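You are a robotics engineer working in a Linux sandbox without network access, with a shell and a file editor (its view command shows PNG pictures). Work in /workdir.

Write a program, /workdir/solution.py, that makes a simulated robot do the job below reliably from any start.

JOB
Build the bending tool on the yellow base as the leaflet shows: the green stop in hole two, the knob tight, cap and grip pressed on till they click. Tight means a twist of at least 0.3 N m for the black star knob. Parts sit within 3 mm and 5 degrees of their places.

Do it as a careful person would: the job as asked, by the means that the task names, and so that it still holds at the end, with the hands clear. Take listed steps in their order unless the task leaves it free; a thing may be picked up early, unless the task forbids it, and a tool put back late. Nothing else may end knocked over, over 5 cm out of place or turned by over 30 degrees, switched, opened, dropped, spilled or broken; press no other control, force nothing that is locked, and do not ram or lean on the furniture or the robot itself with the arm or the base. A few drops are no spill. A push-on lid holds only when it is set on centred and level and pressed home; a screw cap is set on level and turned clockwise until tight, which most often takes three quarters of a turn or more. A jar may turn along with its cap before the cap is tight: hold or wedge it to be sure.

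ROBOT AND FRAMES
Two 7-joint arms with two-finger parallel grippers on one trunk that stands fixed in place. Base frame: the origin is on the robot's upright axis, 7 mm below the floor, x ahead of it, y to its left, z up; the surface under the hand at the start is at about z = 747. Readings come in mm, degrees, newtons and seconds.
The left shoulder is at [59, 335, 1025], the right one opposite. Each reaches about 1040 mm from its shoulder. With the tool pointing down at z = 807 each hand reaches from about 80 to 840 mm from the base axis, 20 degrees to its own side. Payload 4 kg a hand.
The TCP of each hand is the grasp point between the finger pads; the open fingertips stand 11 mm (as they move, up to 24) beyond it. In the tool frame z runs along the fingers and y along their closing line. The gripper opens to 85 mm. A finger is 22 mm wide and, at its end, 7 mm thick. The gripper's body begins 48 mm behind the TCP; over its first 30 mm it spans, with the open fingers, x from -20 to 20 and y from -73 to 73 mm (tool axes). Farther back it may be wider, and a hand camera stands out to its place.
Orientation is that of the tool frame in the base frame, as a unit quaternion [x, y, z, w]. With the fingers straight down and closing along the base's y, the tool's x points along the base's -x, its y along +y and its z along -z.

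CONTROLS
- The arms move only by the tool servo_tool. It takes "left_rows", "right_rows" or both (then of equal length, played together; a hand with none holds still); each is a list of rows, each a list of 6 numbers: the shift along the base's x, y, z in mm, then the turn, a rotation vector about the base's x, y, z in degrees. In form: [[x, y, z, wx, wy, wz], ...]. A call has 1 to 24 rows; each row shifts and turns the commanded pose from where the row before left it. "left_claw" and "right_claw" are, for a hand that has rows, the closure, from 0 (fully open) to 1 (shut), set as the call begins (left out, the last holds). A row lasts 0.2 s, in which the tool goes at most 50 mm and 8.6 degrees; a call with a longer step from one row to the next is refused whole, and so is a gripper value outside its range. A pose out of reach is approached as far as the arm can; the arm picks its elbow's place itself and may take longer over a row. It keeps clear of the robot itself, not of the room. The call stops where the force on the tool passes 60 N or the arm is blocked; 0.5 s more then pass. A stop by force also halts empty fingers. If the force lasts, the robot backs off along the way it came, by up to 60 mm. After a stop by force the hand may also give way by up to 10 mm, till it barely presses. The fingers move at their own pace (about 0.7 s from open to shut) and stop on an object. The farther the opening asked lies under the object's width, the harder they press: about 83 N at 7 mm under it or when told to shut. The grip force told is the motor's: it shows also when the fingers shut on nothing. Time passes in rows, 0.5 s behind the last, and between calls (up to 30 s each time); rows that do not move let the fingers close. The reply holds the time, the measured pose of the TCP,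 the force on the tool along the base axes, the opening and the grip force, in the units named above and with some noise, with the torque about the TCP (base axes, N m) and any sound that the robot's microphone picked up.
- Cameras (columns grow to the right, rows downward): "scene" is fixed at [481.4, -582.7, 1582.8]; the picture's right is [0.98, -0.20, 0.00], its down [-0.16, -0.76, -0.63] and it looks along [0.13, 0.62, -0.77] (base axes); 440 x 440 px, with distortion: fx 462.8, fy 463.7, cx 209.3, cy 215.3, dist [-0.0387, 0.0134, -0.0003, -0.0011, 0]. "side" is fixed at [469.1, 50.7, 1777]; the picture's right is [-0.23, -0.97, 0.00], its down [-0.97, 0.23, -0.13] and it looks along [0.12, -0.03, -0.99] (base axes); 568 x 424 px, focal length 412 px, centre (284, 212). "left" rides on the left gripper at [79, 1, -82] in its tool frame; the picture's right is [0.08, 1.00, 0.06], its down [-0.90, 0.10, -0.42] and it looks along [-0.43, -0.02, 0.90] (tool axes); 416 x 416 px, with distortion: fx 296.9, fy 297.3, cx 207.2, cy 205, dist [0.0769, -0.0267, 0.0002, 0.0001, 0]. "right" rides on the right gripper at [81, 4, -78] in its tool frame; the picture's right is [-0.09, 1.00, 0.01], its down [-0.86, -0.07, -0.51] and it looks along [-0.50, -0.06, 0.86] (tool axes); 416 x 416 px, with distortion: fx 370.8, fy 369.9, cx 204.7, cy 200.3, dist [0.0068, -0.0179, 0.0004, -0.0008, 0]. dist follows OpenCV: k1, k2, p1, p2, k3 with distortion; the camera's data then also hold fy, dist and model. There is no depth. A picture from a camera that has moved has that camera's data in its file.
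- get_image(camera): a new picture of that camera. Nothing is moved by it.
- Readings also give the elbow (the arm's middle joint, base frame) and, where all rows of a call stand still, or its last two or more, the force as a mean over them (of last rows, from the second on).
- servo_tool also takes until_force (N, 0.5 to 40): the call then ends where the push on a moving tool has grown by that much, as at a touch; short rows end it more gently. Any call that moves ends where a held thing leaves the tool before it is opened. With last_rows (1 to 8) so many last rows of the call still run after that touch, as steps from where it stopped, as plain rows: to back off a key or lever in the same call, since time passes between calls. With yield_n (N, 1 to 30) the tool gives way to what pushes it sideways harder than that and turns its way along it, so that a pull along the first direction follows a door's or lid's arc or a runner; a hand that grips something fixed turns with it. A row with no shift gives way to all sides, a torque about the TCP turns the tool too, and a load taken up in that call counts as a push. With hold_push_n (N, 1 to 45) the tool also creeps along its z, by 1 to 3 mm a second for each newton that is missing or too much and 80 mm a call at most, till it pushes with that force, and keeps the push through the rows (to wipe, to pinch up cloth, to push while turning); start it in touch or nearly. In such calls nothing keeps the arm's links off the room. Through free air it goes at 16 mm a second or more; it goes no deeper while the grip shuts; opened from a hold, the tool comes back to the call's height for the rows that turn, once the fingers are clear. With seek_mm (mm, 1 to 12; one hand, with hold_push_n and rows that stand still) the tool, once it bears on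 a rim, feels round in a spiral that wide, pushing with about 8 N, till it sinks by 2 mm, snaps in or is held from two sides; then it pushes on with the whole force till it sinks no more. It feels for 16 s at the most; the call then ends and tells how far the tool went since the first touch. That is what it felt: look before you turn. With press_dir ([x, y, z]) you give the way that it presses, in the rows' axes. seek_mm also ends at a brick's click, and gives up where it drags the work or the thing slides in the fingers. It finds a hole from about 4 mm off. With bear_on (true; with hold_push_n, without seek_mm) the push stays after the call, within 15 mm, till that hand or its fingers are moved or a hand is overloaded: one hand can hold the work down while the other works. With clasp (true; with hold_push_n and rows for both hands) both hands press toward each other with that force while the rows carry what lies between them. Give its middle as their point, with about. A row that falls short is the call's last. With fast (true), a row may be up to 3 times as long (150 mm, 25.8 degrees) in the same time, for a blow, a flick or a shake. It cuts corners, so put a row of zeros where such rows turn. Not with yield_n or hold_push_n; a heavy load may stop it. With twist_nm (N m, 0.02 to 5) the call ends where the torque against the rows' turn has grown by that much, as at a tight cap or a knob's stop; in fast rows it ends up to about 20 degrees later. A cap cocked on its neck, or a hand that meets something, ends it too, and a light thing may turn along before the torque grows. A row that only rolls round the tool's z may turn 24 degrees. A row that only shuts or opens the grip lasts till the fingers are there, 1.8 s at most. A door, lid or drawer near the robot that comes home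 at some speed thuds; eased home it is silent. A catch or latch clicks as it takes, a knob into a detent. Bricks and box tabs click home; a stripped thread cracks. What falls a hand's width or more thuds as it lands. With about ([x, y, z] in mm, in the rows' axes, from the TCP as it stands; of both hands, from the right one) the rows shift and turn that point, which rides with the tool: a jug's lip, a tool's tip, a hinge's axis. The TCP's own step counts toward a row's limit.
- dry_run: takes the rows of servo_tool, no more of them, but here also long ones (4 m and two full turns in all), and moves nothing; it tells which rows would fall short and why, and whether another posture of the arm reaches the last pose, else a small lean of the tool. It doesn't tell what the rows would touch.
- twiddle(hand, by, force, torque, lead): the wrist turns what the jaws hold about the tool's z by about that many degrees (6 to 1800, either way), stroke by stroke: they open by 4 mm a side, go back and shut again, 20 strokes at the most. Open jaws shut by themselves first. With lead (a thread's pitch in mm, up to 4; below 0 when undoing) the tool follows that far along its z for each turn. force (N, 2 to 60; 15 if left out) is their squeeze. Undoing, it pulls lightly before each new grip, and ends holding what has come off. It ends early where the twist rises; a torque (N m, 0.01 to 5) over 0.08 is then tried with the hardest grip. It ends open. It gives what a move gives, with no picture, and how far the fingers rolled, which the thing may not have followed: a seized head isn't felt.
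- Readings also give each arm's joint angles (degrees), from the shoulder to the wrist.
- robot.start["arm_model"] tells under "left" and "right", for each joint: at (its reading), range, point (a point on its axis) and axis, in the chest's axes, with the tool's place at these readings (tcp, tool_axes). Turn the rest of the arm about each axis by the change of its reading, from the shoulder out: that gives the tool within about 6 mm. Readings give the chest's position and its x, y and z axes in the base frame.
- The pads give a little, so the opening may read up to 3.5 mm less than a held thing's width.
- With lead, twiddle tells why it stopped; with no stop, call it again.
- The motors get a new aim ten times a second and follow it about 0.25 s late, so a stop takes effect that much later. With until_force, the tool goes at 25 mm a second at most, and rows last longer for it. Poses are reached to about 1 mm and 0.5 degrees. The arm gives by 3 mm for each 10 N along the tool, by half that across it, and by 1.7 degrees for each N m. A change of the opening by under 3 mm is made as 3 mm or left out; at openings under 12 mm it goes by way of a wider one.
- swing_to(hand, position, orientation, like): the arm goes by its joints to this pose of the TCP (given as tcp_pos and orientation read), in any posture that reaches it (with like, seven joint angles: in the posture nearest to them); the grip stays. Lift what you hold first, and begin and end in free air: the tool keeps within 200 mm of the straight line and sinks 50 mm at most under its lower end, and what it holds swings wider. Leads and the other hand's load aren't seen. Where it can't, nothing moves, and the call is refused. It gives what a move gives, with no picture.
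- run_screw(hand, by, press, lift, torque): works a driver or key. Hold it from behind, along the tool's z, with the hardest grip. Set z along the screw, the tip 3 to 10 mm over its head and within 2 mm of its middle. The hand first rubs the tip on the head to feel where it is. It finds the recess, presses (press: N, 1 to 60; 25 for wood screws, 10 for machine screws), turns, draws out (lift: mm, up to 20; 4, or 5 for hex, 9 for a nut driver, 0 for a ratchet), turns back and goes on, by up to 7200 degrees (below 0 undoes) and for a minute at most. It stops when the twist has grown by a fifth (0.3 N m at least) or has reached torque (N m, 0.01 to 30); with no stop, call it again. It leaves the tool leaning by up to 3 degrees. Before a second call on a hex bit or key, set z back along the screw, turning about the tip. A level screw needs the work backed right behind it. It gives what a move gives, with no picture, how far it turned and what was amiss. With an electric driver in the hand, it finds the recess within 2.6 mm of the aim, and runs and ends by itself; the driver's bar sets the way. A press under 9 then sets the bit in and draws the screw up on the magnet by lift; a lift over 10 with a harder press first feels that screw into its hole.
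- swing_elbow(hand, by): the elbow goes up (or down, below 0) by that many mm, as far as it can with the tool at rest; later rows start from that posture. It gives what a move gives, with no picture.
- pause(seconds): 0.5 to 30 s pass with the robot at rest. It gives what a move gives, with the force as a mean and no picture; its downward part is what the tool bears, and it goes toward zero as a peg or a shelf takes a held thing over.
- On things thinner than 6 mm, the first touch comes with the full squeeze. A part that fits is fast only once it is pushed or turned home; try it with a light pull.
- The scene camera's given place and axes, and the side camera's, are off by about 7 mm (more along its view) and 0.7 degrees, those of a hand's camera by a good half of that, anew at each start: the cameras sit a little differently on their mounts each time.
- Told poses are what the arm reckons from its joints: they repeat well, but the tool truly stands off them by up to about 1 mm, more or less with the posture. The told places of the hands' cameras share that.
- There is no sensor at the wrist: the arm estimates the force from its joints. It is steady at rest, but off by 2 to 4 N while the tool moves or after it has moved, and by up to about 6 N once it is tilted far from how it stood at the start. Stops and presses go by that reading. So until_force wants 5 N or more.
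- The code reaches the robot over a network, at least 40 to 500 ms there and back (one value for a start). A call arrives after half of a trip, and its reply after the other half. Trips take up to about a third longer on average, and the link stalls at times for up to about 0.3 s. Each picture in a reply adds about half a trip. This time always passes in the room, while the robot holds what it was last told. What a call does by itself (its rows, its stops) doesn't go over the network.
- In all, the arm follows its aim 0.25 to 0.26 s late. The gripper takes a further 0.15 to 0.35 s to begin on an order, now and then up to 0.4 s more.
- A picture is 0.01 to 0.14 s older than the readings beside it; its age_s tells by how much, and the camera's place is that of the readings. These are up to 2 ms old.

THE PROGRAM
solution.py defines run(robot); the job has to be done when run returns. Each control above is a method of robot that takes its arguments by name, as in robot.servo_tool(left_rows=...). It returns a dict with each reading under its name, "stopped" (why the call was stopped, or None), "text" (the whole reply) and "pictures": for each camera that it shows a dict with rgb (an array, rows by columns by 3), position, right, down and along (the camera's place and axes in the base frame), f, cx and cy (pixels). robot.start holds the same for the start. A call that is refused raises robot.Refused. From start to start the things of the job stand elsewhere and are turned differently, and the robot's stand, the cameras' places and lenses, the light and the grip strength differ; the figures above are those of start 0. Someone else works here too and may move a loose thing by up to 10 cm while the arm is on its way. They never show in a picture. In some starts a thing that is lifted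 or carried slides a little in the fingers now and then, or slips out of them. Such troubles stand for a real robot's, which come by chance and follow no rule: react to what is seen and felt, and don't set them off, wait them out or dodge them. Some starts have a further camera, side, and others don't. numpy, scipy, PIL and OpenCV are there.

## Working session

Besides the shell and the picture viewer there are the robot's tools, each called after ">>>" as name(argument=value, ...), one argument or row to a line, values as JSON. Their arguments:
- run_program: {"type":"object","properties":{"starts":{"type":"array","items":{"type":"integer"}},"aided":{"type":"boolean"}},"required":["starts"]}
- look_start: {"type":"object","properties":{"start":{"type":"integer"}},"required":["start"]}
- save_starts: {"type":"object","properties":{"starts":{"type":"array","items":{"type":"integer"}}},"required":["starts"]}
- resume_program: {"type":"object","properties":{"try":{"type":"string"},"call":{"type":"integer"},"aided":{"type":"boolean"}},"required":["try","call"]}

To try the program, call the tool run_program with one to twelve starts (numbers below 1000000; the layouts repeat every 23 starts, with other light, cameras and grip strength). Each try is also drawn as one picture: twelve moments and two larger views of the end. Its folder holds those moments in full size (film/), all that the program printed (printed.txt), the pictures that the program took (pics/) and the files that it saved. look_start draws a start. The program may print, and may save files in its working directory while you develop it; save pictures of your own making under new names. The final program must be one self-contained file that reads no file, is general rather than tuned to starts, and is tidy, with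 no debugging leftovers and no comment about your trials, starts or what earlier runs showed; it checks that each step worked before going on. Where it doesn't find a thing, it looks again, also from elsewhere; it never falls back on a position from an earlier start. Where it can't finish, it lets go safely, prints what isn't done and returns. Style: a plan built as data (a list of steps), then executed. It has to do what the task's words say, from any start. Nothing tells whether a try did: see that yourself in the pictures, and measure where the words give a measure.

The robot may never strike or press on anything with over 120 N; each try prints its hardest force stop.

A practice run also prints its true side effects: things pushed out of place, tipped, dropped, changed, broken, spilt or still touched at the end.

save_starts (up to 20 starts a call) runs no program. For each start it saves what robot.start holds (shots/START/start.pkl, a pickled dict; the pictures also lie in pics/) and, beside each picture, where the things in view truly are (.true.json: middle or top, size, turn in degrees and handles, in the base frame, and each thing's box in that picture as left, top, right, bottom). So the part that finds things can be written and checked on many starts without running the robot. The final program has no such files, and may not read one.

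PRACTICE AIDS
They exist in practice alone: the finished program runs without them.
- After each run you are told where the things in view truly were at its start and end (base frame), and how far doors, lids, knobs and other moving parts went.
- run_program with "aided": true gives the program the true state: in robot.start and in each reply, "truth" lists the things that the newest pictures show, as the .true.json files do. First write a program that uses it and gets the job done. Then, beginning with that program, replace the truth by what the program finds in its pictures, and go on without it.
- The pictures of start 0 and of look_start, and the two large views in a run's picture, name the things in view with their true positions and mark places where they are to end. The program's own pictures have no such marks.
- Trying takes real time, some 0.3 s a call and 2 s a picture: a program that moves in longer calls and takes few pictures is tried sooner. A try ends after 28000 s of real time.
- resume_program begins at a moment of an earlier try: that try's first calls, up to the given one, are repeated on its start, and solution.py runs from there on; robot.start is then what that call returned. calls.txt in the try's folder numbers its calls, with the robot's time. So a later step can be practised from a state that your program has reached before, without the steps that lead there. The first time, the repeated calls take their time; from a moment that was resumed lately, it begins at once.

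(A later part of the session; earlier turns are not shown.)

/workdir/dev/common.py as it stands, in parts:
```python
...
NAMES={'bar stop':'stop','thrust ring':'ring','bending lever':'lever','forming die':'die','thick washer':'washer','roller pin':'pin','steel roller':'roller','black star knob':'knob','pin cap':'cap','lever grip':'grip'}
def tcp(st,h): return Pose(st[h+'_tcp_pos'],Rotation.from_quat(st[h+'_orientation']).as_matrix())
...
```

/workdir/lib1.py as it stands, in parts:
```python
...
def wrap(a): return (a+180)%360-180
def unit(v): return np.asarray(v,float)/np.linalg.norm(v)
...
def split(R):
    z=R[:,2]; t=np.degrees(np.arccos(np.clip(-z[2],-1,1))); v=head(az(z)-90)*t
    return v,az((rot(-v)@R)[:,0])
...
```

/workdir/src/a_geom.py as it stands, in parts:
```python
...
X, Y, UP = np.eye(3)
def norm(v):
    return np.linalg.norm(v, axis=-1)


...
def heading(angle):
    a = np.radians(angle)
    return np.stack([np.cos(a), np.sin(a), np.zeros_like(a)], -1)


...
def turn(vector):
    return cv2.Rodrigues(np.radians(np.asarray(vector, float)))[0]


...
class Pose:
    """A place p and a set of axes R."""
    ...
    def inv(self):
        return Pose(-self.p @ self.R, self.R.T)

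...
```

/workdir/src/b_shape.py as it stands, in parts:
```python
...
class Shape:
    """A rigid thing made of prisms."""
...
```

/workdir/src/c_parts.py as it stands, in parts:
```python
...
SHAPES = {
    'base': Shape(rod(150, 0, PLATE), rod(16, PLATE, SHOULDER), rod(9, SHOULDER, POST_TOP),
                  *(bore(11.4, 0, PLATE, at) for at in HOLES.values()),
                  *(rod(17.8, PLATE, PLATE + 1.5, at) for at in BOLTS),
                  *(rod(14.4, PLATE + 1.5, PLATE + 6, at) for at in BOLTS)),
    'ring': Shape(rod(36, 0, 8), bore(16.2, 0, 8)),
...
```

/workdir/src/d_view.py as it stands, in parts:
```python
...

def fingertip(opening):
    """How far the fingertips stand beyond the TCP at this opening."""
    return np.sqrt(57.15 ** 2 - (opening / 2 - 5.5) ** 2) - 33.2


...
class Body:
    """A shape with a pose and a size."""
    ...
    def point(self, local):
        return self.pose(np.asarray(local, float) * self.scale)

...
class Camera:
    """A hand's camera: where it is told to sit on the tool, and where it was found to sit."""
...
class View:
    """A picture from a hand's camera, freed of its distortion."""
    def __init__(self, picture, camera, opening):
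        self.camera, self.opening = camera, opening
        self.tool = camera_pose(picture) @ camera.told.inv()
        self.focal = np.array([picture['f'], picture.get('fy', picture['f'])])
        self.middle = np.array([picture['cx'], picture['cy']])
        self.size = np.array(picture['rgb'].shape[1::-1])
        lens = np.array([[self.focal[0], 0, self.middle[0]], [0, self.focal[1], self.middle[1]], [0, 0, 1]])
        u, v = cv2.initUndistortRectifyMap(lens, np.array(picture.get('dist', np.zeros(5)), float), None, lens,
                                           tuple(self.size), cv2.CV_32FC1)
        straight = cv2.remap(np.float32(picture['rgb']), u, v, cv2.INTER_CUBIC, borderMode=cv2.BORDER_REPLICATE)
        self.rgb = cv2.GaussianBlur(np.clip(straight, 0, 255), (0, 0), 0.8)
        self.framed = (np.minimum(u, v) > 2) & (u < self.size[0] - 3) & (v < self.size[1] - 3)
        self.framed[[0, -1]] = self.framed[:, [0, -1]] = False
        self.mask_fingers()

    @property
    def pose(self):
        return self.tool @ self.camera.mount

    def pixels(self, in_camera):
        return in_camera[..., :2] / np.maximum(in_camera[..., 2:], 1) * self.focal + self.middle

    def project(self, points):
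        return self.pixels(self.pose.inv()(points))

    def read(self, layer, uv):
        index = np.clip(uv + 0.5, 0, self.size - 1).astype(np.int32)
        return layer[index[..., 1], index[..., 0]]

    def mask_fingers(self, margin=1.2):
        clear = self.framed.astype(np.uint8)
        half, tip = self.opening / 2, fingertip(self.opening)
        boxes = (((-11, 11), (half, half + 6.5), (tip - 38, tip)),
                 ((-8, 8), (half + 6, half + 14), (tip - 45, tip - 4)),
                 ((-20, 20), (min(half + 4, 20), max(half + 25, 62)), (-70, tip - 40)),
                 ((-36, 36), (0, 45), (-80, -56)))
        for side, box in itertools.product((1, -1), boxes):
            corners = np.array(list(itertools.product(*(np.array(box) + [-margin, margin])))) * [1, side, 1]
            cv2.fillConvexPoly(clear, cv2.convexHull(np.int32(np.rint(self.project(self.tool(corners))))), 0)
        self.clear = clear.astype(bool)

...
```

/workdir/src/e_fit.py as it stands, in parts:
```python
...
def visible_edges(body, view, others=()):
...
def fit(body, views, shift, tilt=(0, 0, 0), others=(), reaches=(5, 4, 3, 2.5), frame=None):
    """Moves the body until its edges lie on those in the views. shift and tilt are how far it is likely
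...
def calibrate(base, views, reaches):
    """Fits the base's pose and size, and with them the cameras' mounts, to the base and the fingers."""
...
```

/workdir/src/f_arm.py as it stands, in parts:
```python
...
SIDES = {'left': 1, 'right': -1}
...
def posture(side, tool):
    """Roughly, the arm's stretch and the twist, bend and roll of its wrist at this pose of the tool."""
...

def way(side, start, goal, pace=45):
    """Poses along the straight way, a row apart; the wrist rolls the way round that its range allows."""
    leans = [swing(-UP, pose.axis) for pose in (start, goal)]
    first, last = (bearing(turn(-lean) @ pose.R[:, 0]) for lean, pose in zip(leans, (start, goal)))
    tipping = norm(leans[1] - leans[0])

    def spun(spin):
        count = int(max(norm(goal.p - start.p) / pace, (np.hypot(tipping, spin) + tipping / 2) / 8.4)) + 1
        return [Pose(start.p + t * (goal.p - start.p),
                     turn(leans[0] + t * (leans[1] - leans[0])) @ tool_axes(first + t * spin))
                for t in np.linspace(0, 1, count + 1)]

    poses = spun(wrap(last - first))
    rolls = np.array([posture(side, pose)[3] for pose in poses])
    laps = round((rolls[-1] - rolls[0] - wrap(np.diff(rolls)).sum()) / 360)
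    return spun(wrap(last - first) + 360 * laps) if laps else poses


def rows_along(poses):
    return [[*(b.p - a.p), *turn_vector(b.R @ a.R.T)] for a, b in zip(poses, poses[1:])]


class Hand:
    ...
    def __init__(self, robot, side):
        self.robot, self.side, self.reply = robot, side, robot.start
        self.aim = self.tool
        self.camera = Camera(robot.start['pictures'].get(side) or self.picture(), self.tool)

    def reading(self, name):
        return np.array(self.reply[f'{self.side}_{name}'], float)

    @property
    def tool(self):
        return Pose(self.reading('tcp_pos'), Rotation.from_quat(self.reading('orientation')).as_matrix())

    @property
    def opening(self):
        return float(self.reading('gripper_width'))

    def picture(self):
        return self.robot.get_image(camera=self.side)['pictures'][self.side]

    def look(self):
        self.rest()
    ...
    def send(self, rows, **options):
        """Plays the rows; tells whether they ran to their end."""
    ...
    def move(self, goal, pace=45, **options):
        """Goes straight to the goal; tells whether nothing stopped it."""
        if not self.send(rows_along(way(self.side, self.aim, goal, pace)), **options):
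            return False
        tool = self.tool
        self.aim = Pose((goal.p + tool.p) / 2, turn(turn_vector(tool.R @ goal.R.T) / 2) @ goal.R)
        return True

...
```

View /workdir/pics/m.png

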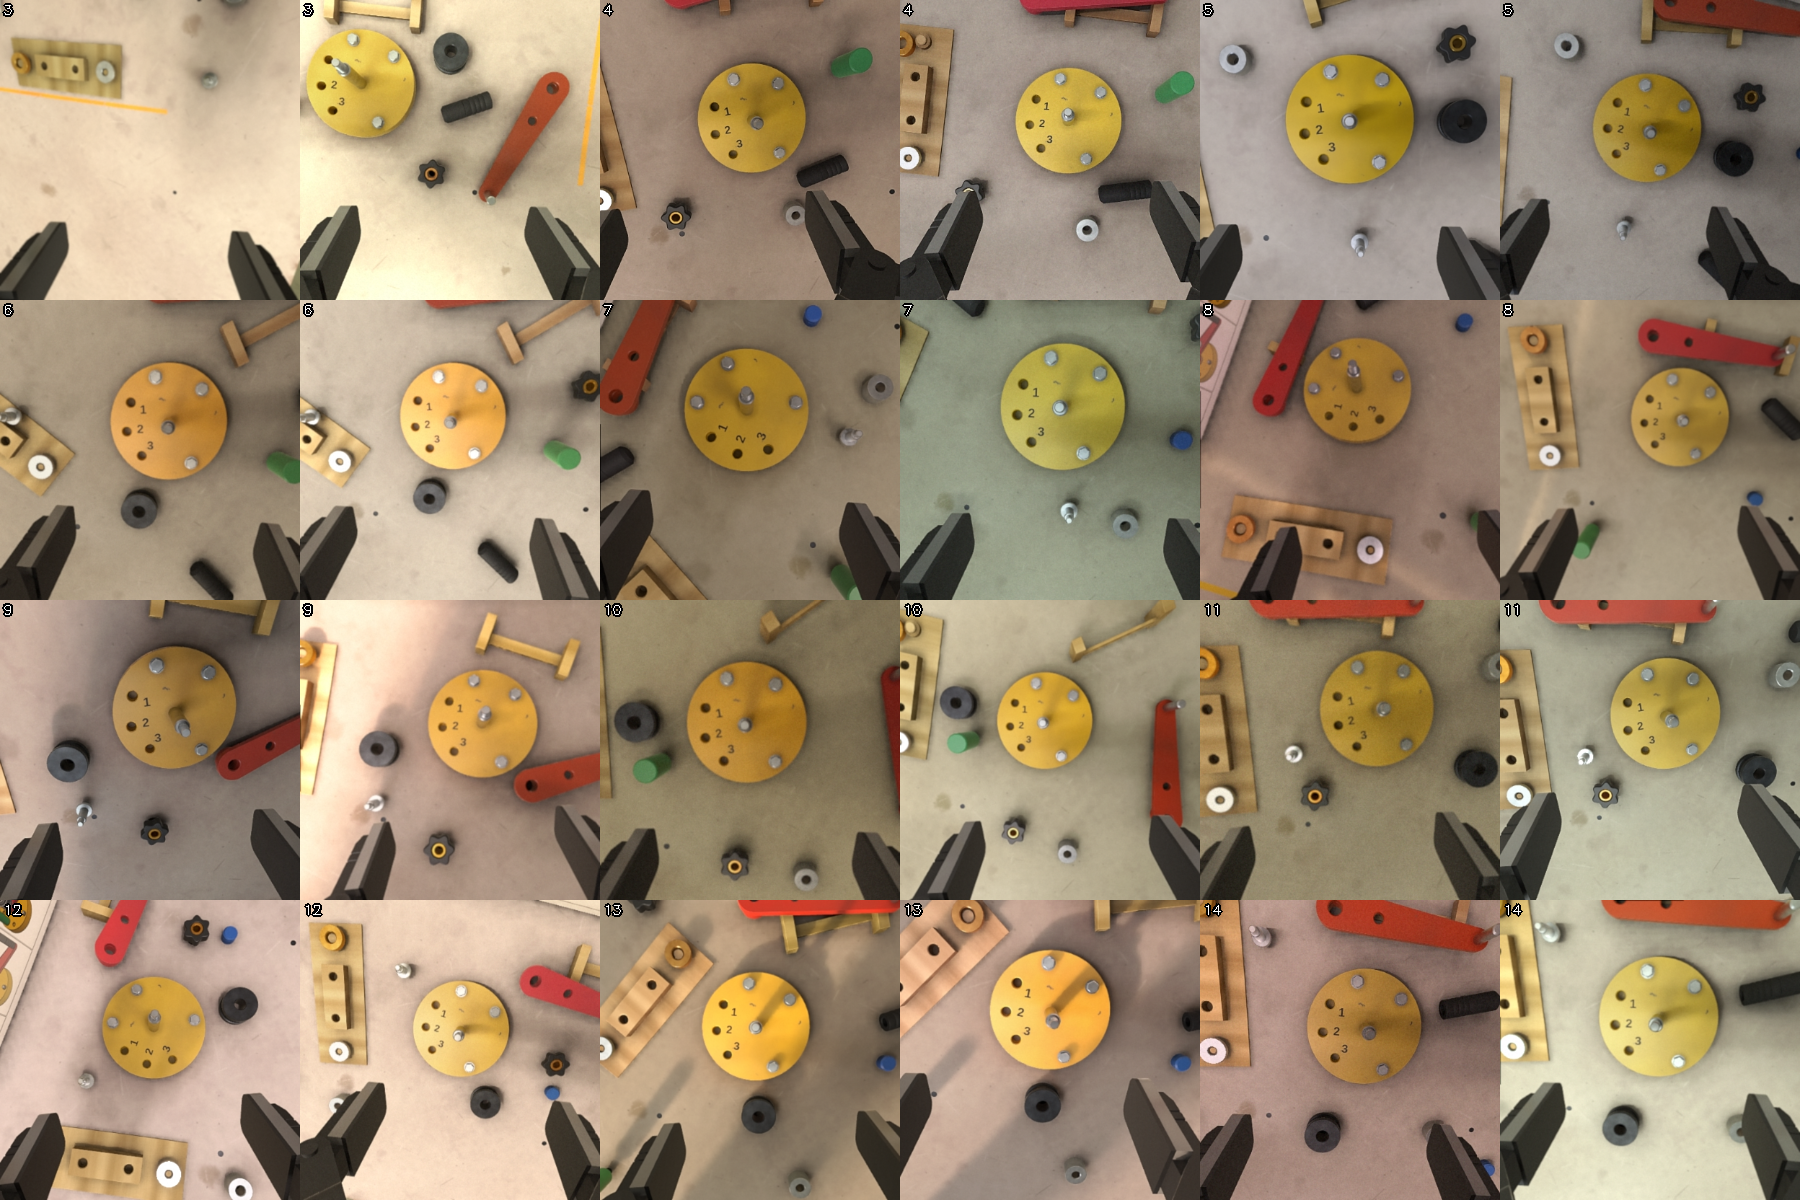

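```bash
cd /workdir && python - <<'EOF'
import re
s=open('src/f_arm.py').read()
s=s.replace('def way(side, start, goal, pace=45):','def way(side, start, goal, pace=45, roll=None):')
s=s.replace('''    rolls = np.array([posture(side, pose)[3] for pose in poses])
''','''    rolls = ([] if roll is None else [roll]) + [posture(side, pose)[3] for pose in poses]
''')
s=s.replace('''        if not self.send(rows_along(way(self.side, self.aim, goal, pace)), **options):''','''        if not self.send(rows_along(way(self.side, self.aim, goal, pace, self.roll)), **options):''')
s=s.replace('''    def picture(self):''','''    @property
    def roll(self):
        return -SIDES[self.side] * self.reading('joint angles')[6]

    def picture(self):''')
open('src/f_arm.py','w').write(s)
s=open('src/d_view.py').read()
s=s.replace('''        self.mask_fingers()

    @property
    def pose(self):''','''        self.mask_fingers()
        self.grain = self.edge_directions()

    def edge_directions(self):
        """Per pixel a complex number: its angle is twice the edge's, its size near 1 on a clear edge."""
        du, dv = (cv2.Sobel(self.rgb, cv2.CV_32F, *order) / 8 for order in ((1, 0), (0, 1)))
        faint = 0.015 * (norm(self.rgb) + 30)
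        grain = np.sum((dv - 1j * du) ** 2, 2) / (np.sum(du ** 2 + dv ** 2, 2) + faint ** 2)
        return grain.astype(np.complex64)

    @property
    def pose(self):''')
s=s.replace('''    def mask_fingers(self''','''    def from_above(self, layer, z):
        """The layer as it would look laid over the work area at height z."""
        to_camera = self.pose.inv()
        plane = np.c_[CELL * to_camera.R[:, 1], CELL * to_camera.R[:, 0], to_camera([*AREA[0, 0], z])]
        return cv2.warpPerspective(np.float32(layer), self.lens @ plane, AREA.shape[1::-1],
                                   flags=cv2.INTER_LINEAR | cv2.WARP_INVERSE_MAP)

    def mask_fingers(self''')
s=s.replace('''        lens = np.array([[self.focal[0], 0, self.middle[0]], [0, self.focal[1], self.middle[1]], [0, 0, 1]])
        u, v = cv2.initUndistortRectifyMap(lens, np.array(picture.get('dist', np.zeros(5)), float), None, lens,
                                           tuple(self.size), cv2.CV_32FC1)''','''        self.lens = np.vstack([np.c_[np.diag(self.focal), self.middle], UP])
        distortion = np.array(picture.get('dist', np.zeros(5)), float)
        u, v = cv2.initUndistortRectifyMap(self.lens, distortion, None, self.lens, tuple(self.size), cv2.CV_32FC1)''')
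s=s.replace('''def fingertip(opening):''','''CELL = 2.5
AREA = np.stack(np.meshgrid(np.arange(240, 1080, CELL), np.arange(-660, 720, CELL), indexing='ij'), -1)


def fingertip(opening):''')
open('src/d_view.py','w').write(s)
EOF
cat > dev/load.py <<'EOF'
exec(open('/workdir/dev/common.py').read())
import os
def surveys(): return {int(f.split('start')[1].split('/')[0]):f for f in sorted(glob.glob('/workdir/runs/*/survey.pkl'))}
def load(s):
    D=pickle.load(open(surveys()[s],'rb')); st=D['start']
    cams={h:Camera(st['pictures'][h],tcp(st,h)) for h in SIDES}
    V=[View(p['pic'],cams[p['side']],p['opening']) for p in D['shots']]
    T={NAMES.get(t['name'],t['name']):t for p in D['shots'] for t in p['truth']}
    T['all']=list({(t['name'],tuple(t['centre'])):t for p in D['shots'] for t in p['truth']}.values())
    return cams,V,T
def loadcal(s):
    cams,V,T=load(s); c=pickle.load(open(f'/workdir/dev/cal{s}.pkl','rb'))
    for h in cams: cams[h].mount=Pose(*c[h])
    for v in V: v.mask_fingers()
    return cams,V,T,Body('base',Pose(*c['base']),c['scale'])
def savecal(s,cams,b): pickle.dump(dict(base=(b.pose.p,b.pose.R),scale=b.scale,**{h:(c.mount.p,c.mount.R) for h,c in cams.items()}),open(f'/workdir/dev/cal{s}.pkl','wb'))
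EOF
cat > /tmp/a.py <<'EOF'
exec(open('/workdir/dev/load.py').read())
def score(body,views):
    tot=0
    for v in views:
        p,w=visible_edges(body,v); uv=v.project(p); a=unit(v.project(p+.1*w)-uv)@[1,-1j]
        tot+=(v.read(v.grain,uv)*a**2).real.mean()
    return tot/len(views)
for s in surveys():
    if s==3: continue
    t=time.time(); cams,V,T=load(s); num=0;den=.5
    for v in V[:18]:
        l=np.log(v.rgb+8); l=l-np.median(l[v.clear],0); yel=np.clip((l[...,1]-l[...,2]-.2)/.3,0,1)*(abs(l[...,0]-l[...,1]-.15)<.35)
        num=num+v.from_above(yel*v.clear,760); den=den+v.from_above(v.clear,760)
    m=ndimage.gaussian_filter(num/den,18); p=AREA.reshape(-1,2)[m.argmax()]
    b=Body('base',Pose([*p,740]),1.0,Shape(*SHAPES['base'].prisms[:3]))
    import types
    S=SHAPES['base']; SHAPES['base']=b.shape; b=calibrate(b,V[18:],(24,24,16,12,8,6)); SHAPES['base']=S
    marks=Shape(*S.prisms[3:9]); yaws=np.arange(-180,180,4)
    sc=np.array([score(Body('base',Pose(b.pose.p,turn(UP*a)),b.scale,marks),V[18::2]) for a in yaws]); a=yaws[sc.argmax()]
    near=[v for v in V if v.read(v.clear,v.project(b.pose.p))]
    b=calibrate(Body('base',Pose(b.pose.p,turn(UP*a)),b.scale),near,(8,6,4,3,2.5,2.5))
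    savecal(s,cams,b); lf=T.get('bending tool leaflet')
    print(s,f'{time.time()-t:.1f}s',b.pose.p,f'{b.pose.yaw:.1f} {b.scale:.3f} yawscore {sc.max():.2f}/{sc[abs(wrap(yaws-a))>15].max():.2f} share {fit(b,near,(0,0,0),reaches=(2.5,))[1]:.2f} | true z',T['die']['foot_top_z'][0],round(T['lever']['size'][0]/210,3),lf and (lf['yaw'],b.pose.inv()(lf['centre']),lf['size']),{n:t['tilt'] for n,t in T.items() if n in SHAPES and t['tilt'] and n!='grip'})
EOF
python /tmp/a.py
```

```text
1 1.8s [651.19  53.74 736.04] -78.4 0.991 yawscore 0.86/0.25 share 0.72 | true z 736.0 0.986 (-76.0, array([ 54.25, 289.83, 132.96]), [420.0, 193.0, 265.0]) {'lever': 5}
2 1.8s [594.87  70.76 740.27] -84.2 0.927 yawscore 0.88/0.21 share 0.68 | true z 740.0 0.924 (-84.0, array([ 23.45, 293.26, 132.73]), [420.0, 193.0, 265.0]) {'lever': 5}
10 1.6s [675.21  68.51 745.1 ] -81.2 0.940 yawscore 0.83/0.24 share 0.63 | true z 745.0 0.938 (-83.0, array([ 44.56, 298.49, 131.9 ]), [420.0, 193.0, 265.0]) {'lever': 5}
11 1.6s [623.16 -17.52 730.69] -81.6 1.026 yawscore 0.77/0.24 share 0.63 | true z 730.0 1.024 (-85.0, array([ -7.76, 305.29, 132.31]), [420.0, 193.0, 265.0]) {}
12 1.7s [648.98 -78.48 739.04] -101.0 0.940 yawscore 0.88/0.24 share 0.69 | true z 739.0 0.938 (-99.0, array([ 39.64, 291.92, 131.96]), [420.0, 193.0, 265.0]) {'lever': 16}
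13 1.5s [635.62 -27.64 749.29] -100.4 0.964 yawscore 0.90/0.22 share 0.71 | true z 749.0 0.957 (-100.0, array([ 30.35, 313.97, 131.71]), [420.0, 193.0, 265.0]) {'lever': 6}
14 1.7s [624.6  -39.68 732.19] -91.3 1.043 yawscore 0.88/0.20 share 0.67 | true z 732.0 1.038 (-91.0, array([  3.7 , 301.56, 131.81]), [420.0, 193.0, 265.0]) {}
4 1.7s [635.12 174.08 739.63] -83.1 0.947 yawscore 0.85/0.23 share 0.65 | true z 739.0 0.943 (-81.0, array([ 41.03, 306.17, 132.37]), [420.0, 193.0, 265.0]) {}
5 1.6s [647.2   33.36 739.1 ] -83.6 1.038 yawscore 0.93/0.22 share 0.71 | true z 739.0 1.033 (-84.0, array([ 70.99, 313.82, 132.9 ]), [420.0, 193.0, 265.0]) {}
6 1.7s [627.18  41.48 739.68] -84.9 0.946 yawscore 0.88/0.22 share 0.64 | true z 740.0 0.943 (-85.0, array([ 30.59, 314.35, 132.32]), [420.0, 193.0, 265.0]) {'lever': 1}
7 1.8s [665.76 -72.45 743.66] -93.3 1.039 yawscore 0.82/0.22 share 0.71 | true z 744.0 1.033 (-93.0, array([ 29.78, 313.44, 132.34]), [420.0, 193.0, 265.0]) {}
8 1.8s [ 673.39 -121.47  742.94] -95.2 0.931 yawscore 0.90/0.22 share 0.66 | true z 743.0 0.924 (-96.0, array([ 51.29, 281.4 , 133.06]), [420.0, 193.0, 265.0]) {'lever': 1}
9 1.6s [613.22 186.24 745.07] -85.0 0.992 yawscore 0.85/0.23 share 0.66 | true z 745.0 0.986 (-82.0, array([-16.69, 298.39, 132.93]), [420.0, 193.0, 265.0]) {'lever': 5}
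```

```bash
cd /workdir && cat > /tmp/a.py <<'EOF'
exec(open('/workdir/dev/load.py').read())
stats={}; ims=[]; ims2=[]
def ortho(V,pose,w,h,k):
    g=np.stack(np.meshgrid(np.arange(-w/2,w/2,1/k),-np.arange(-h/2,h/2,1/k)),-1); P=pose(np.concatenate([g,g[...,:1]*0],-1)); num=0; den=1e-6
    for v in V:
        uv=v.project(P).astype(np.float32); c=v.read(v.clear,uv)[...,None]*(unit(v.pose.p-P)[...,2:]**8); num=num+c*cv2.remap(v.rgb,uv[...,0],uv[...,1],1); den=den+c
    return np.clip(num/den,0,255).astype(np.uint8)
for s in sorted(surveys()):
    if s==3: continue
    cams,V,T,b=loadcal(s); k=b.scale
    pts={}
    for n,r in dict(ring=13,washer=11,roller=11,die=17,knob=13,cap=5,stop=7,pin=1,grip=4).items():
        t=T[n]; pts[n]=np.r_[t['centre'][:2],t['foot_top_z'][1]]+heading(np.arange(0,360,45.))*r*k
    t=T['lever']; pts['lever']=np.r_[t['centre'][:2],t['foot_top_z'][0]+17]+heading(t['yaw'])*np.arange(0,50,10)[:,None]
    pts['base']=b.point(heading(np.arange(0,360,45.))*30+UP*20)
    t=T['pin holder']; pts['holder']=np.r_[t['centre'][:2],t['foot_top_z'][1]]+heading(np.arange(0,360,45.))*8
    pts['table']=b.point(heading(np.arange(0,360,15.))*150)
    for v in V:
        l=np.log(v.rgb+8); l=l-np.median(l[v.clear],0); f=np.stack([l.mean(-1),l[...,0]-l[...,1],l[...,1]-l[...,2]],-1)
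        for n,P in pts.items():
            uv=v.project(P); c=v.read(v.clear,uv)
            if c.all() or n=='table' and c.sum()>8: stats.setdefault(n,[]).append(np.median(v.read(f,uv)[c],0))
    if s in(1,9):
        t=T['pin holder']; ims+=[ortho(V,Pose([*t['centre'][:2],b.pose.p[2]+z],turn(UP*(t['yaw']+90))),260,110,3) for z in (2,17*k)]; print(s,k,t)
        t=T['lever rest']; ims+=[ortho(V,Pose([*t['centre'][:2],b.pose.p[2]+z],turn(UP*(t['yaw']))),260,110,3) for z in (6,18*k)]; print(t)
        t=T['bending tool leaflet']; ims2+=[ortho(V,Pose(t['centre'],turn(UP*t['yaw'])@turn(X*55)),520,400,1.5)]; print(t)
for n,v in stats.items(): print(n,len(v),*np.percentile(v,[2,50,98],axis=0).T)
cv2.imwrite('pics/m.png',np.vstack([np.hstack(ims[i:i+2]) for i in range(0,8,2)]+[np.hstack(ims2)])[...,::-1])
EOF
python /tmp/a.py
```

```text
1 0.9908838784236853 {'name': 'pin holder', 'centre': [623.0, 303.0, 744.0], 'size': [83.0, 221.0, 17.0], 'yaw': -73.0, 'tilt': 0, 'foot_top_z': [736.0, 753.0]}
{'name': 'lever rest', 'centre': [745.0, 10.0, 745.0], 'size': [132.0, 51.0, 18.0], 'yaw': -129.0, 'tilt': 0, 'foot_top_z': [736.0, 754.0]}
{'name': 'bending tool leaflet', 'centre': [946.0, 59.0, 869.0], 'size': [420.0, 193.0, 265.0], 'yaw': -76.0, 'tilt': 0, 'foot_top_z': [736.0, 1001.0]}
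9 0.9922924958271219 {'name': 'pin holder', 'centre': [584.0, 453.0, 754.0], 'size': [83.0, 222.0, 17.0], 'yaw': -88.0, 'tilt': 0, 'foot_top_z': [745.0, 762.0]}
{'name': 'lever rest', 'centre': [731.0, 143.0, 754.0], 'size': [133.0, 51.0, 18.0], 'yaw': -101.0, 'tilt': 0, 'foot_top_z': [745.0, 763.0]}
{'name': 'bending tool leaflet', 'centre': [909.0, 229.0, 878.0], 'size': [420.0, 193.0, 265.0], 'yaw': -82.0, 'tilt': 0, 'foot_top_z': [745.0, 1011.0]}
ring 85 [-0.72 -0.27  0.37] [-0.13  0.2   0.33] [0.11 0.49 0.91]
washer 84 [-0.3   0.07  0.64] [-0.17 -0.09 -0.05] [-0.27 -0.15 -0.02]
die 93 [-1.36 -0.85 -0.29] [-0.18 -0.1  -0.04] [-0.3  -0.16 -0.08]
holder 86 [-0.35  0.07  0.44] [-0.02  0.07  0.11] [0.   0.19 0.3 ]
pin 112 [-0.35  0.14  0.59] [-0.15 -0.08 -0.02] [-0.28 -0.13  0.  ]
table 196 [-0.25  0.01  0.1 ] [-0.06 -0.02  0.01] [-0.2  -0.04  0.  ]
stop 65 [-0.66 -0.34 -0.03] [-0.82 -0.59 -0.35] [0.06 0.25 0.42]
roller 81 [-0.35  0.13  0.6 ] [-0.16 -0.08 -0.05] [-0.26 -0.14 -0.03]
grip 88 [-1.38 -1.08 -0.84] [-0.12 -0.06 -0.02] [-0.21 -0.12 -0.03]
base 150 [-0.6  -0.15  0.12] [0.03 0.1  0.2 ] [0.24 0.68 1.46]
cap 88 [-0.76 -0.43 -0.03] [-0.78 -0.52 -0.24] [-0.79 -0.58 -0.4 ]
lever 99 [-1.02 -0.6  -0.08] [0.37 0.74 1.02] [-0.33  0.05  0.42]
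knob 88 [-1.33 -0.83 -0.31] [-0.14 -0.05 -0.  ] [-0.3  -0.11  0.01]
```

View /workdir/pics/m.png

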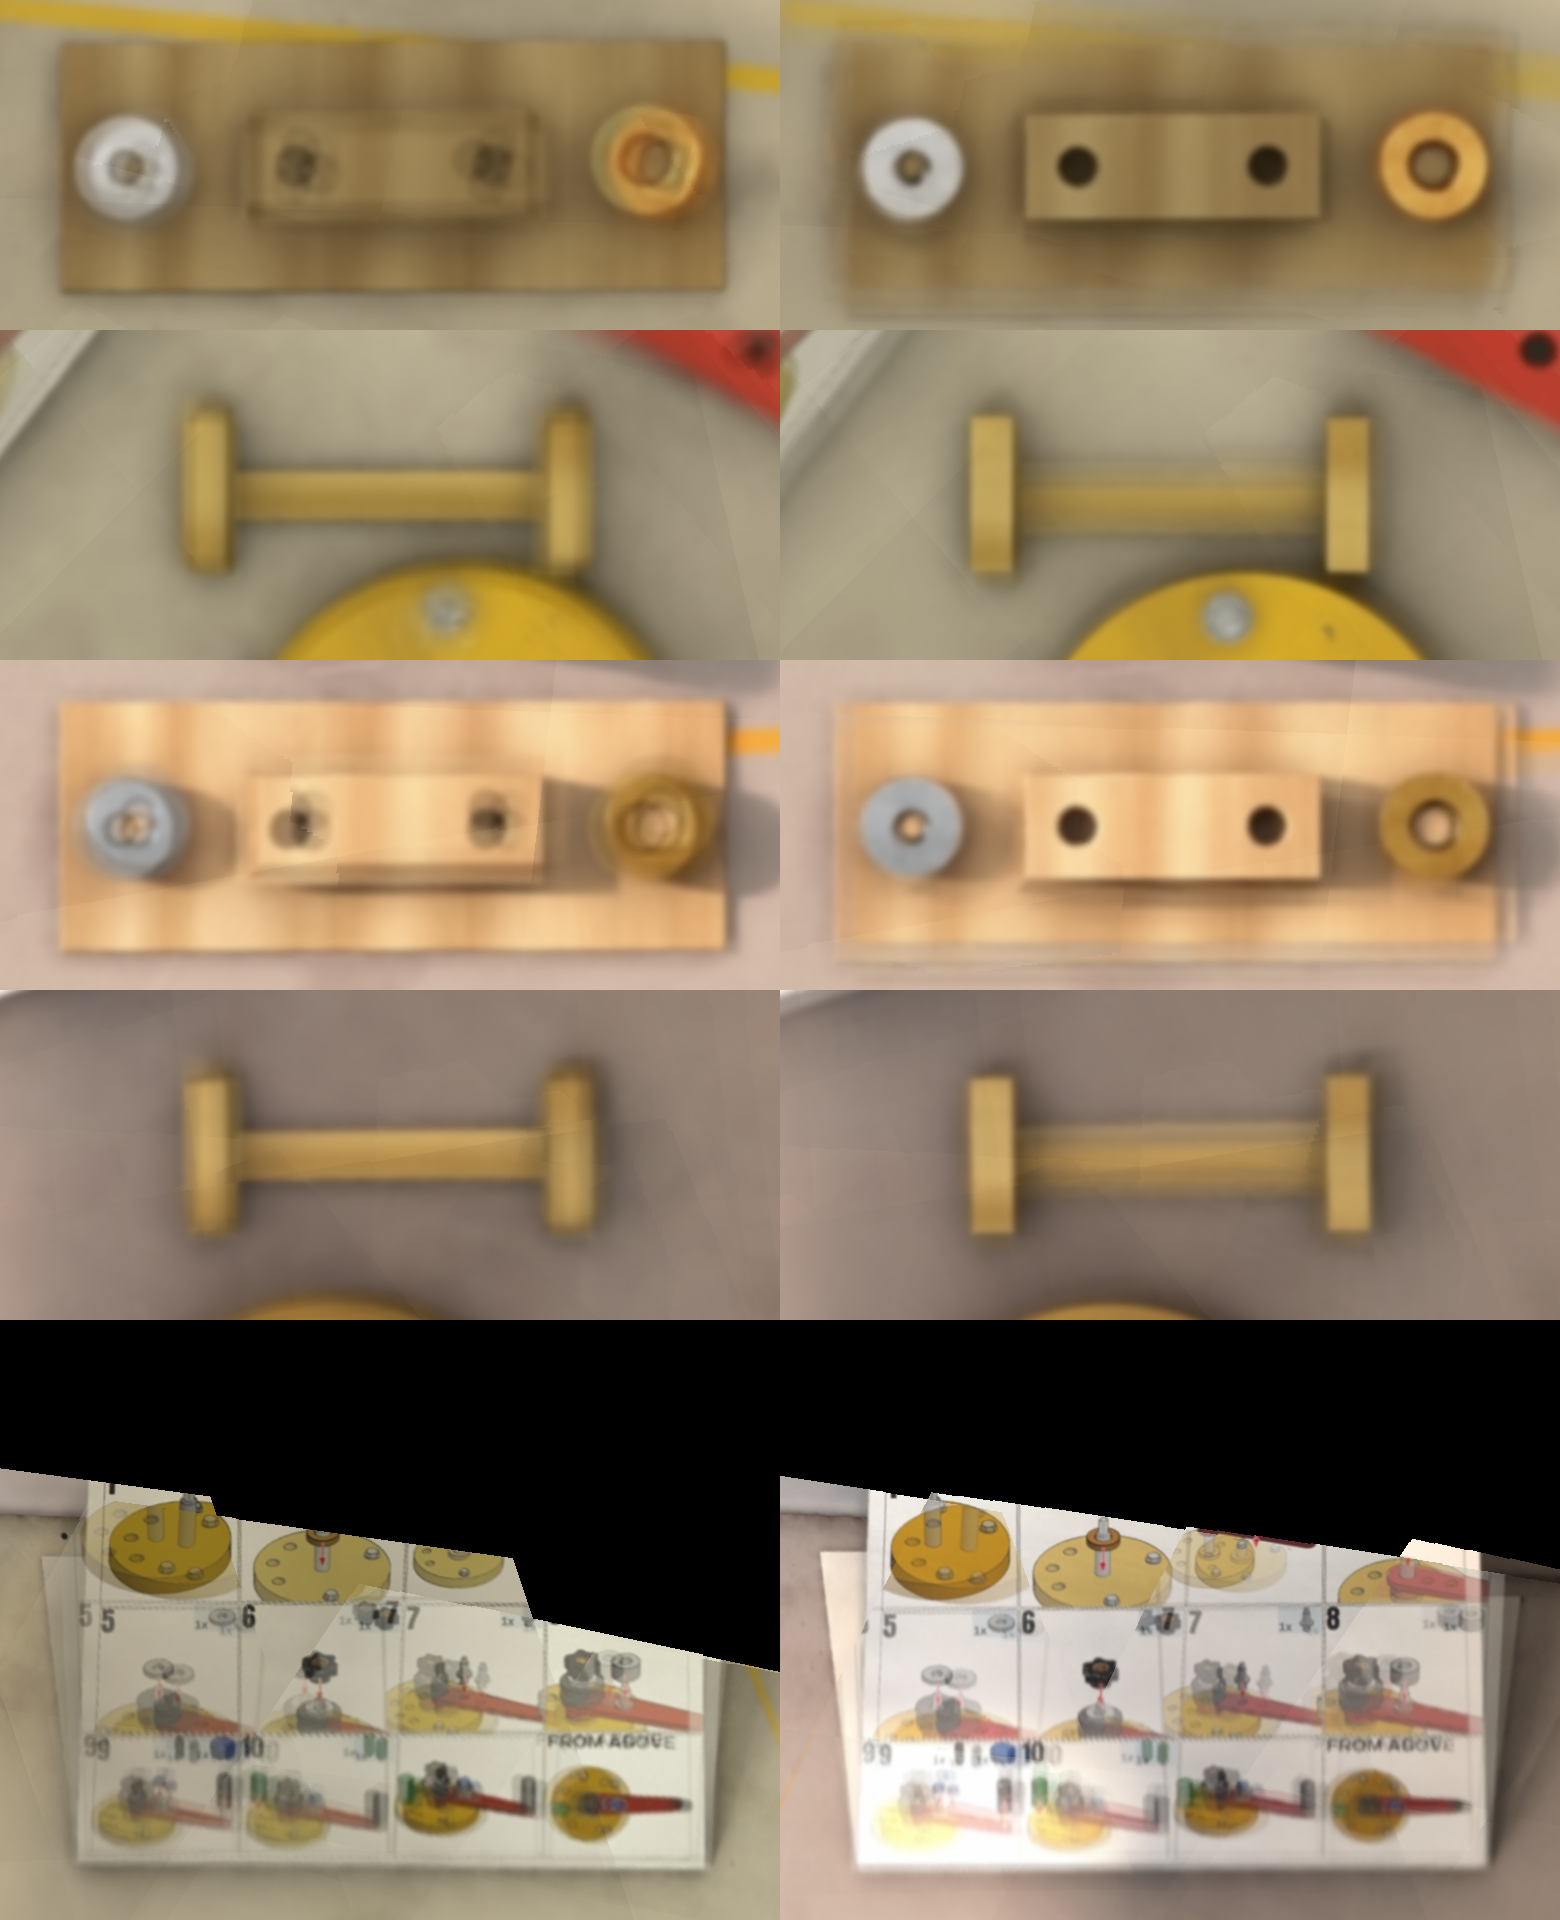

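```bash
cd /workdir && cat > /tmp/a.py <<'EOF'
exec(open('/workdir/dev/load.py').read())
from scipy.optimize import minimize
for s in (1,9,11):
    cams,V,T,b=loadcal(s); t=T['bending tool leaflet']
    G=[cv2.GaussianBlur(np.log(v.rgb.mean(2)+8),(0,0),2)-cv2.GaussianBlur(np.log(v.rgb.mean(2)+8),(0,0),12) for v in V]
    g=np.stack(np.meshgrid(np.arange(-200,200,2.),np.arange(5,200,2.),[0]),-1).reshape(-1,3)
    def cost(x):
        P=(Pose([*t['centre'][:2],b.pose.p[2]],turn(UP*(t['yaw']+x[2])))@Pose([0,x[0],0],turn(X*x[1])))(g); n=0;a=0;q=0
        for v,im in zip(V,G):
            uv=v.project(P); c=v.read(v.clear,uv); val=v.read(im,uv)*c; n=n+c; a=a+val; q=q+val**2
        return -(a*a-q).sum()/((n-1)*q).sum()
    x=min(([o,sl,0] for o in range(-104,-88,4) for sl in range(52,66,2)),key=cost)
    r=minimize(cost,x,method='Powell',options=dict(xtol=.05,maxiter=4)); print(s,r.x,r.fun)
EOF
python /tmp/a.py
```

```text
1 [-99.62  59.76  -0.55] -0.9220445727285673
9 [-98.61  60.24  -0.41] -0.8954697250165576
11 [-99.32  60.52   0.43] -0.9129241804267964
```

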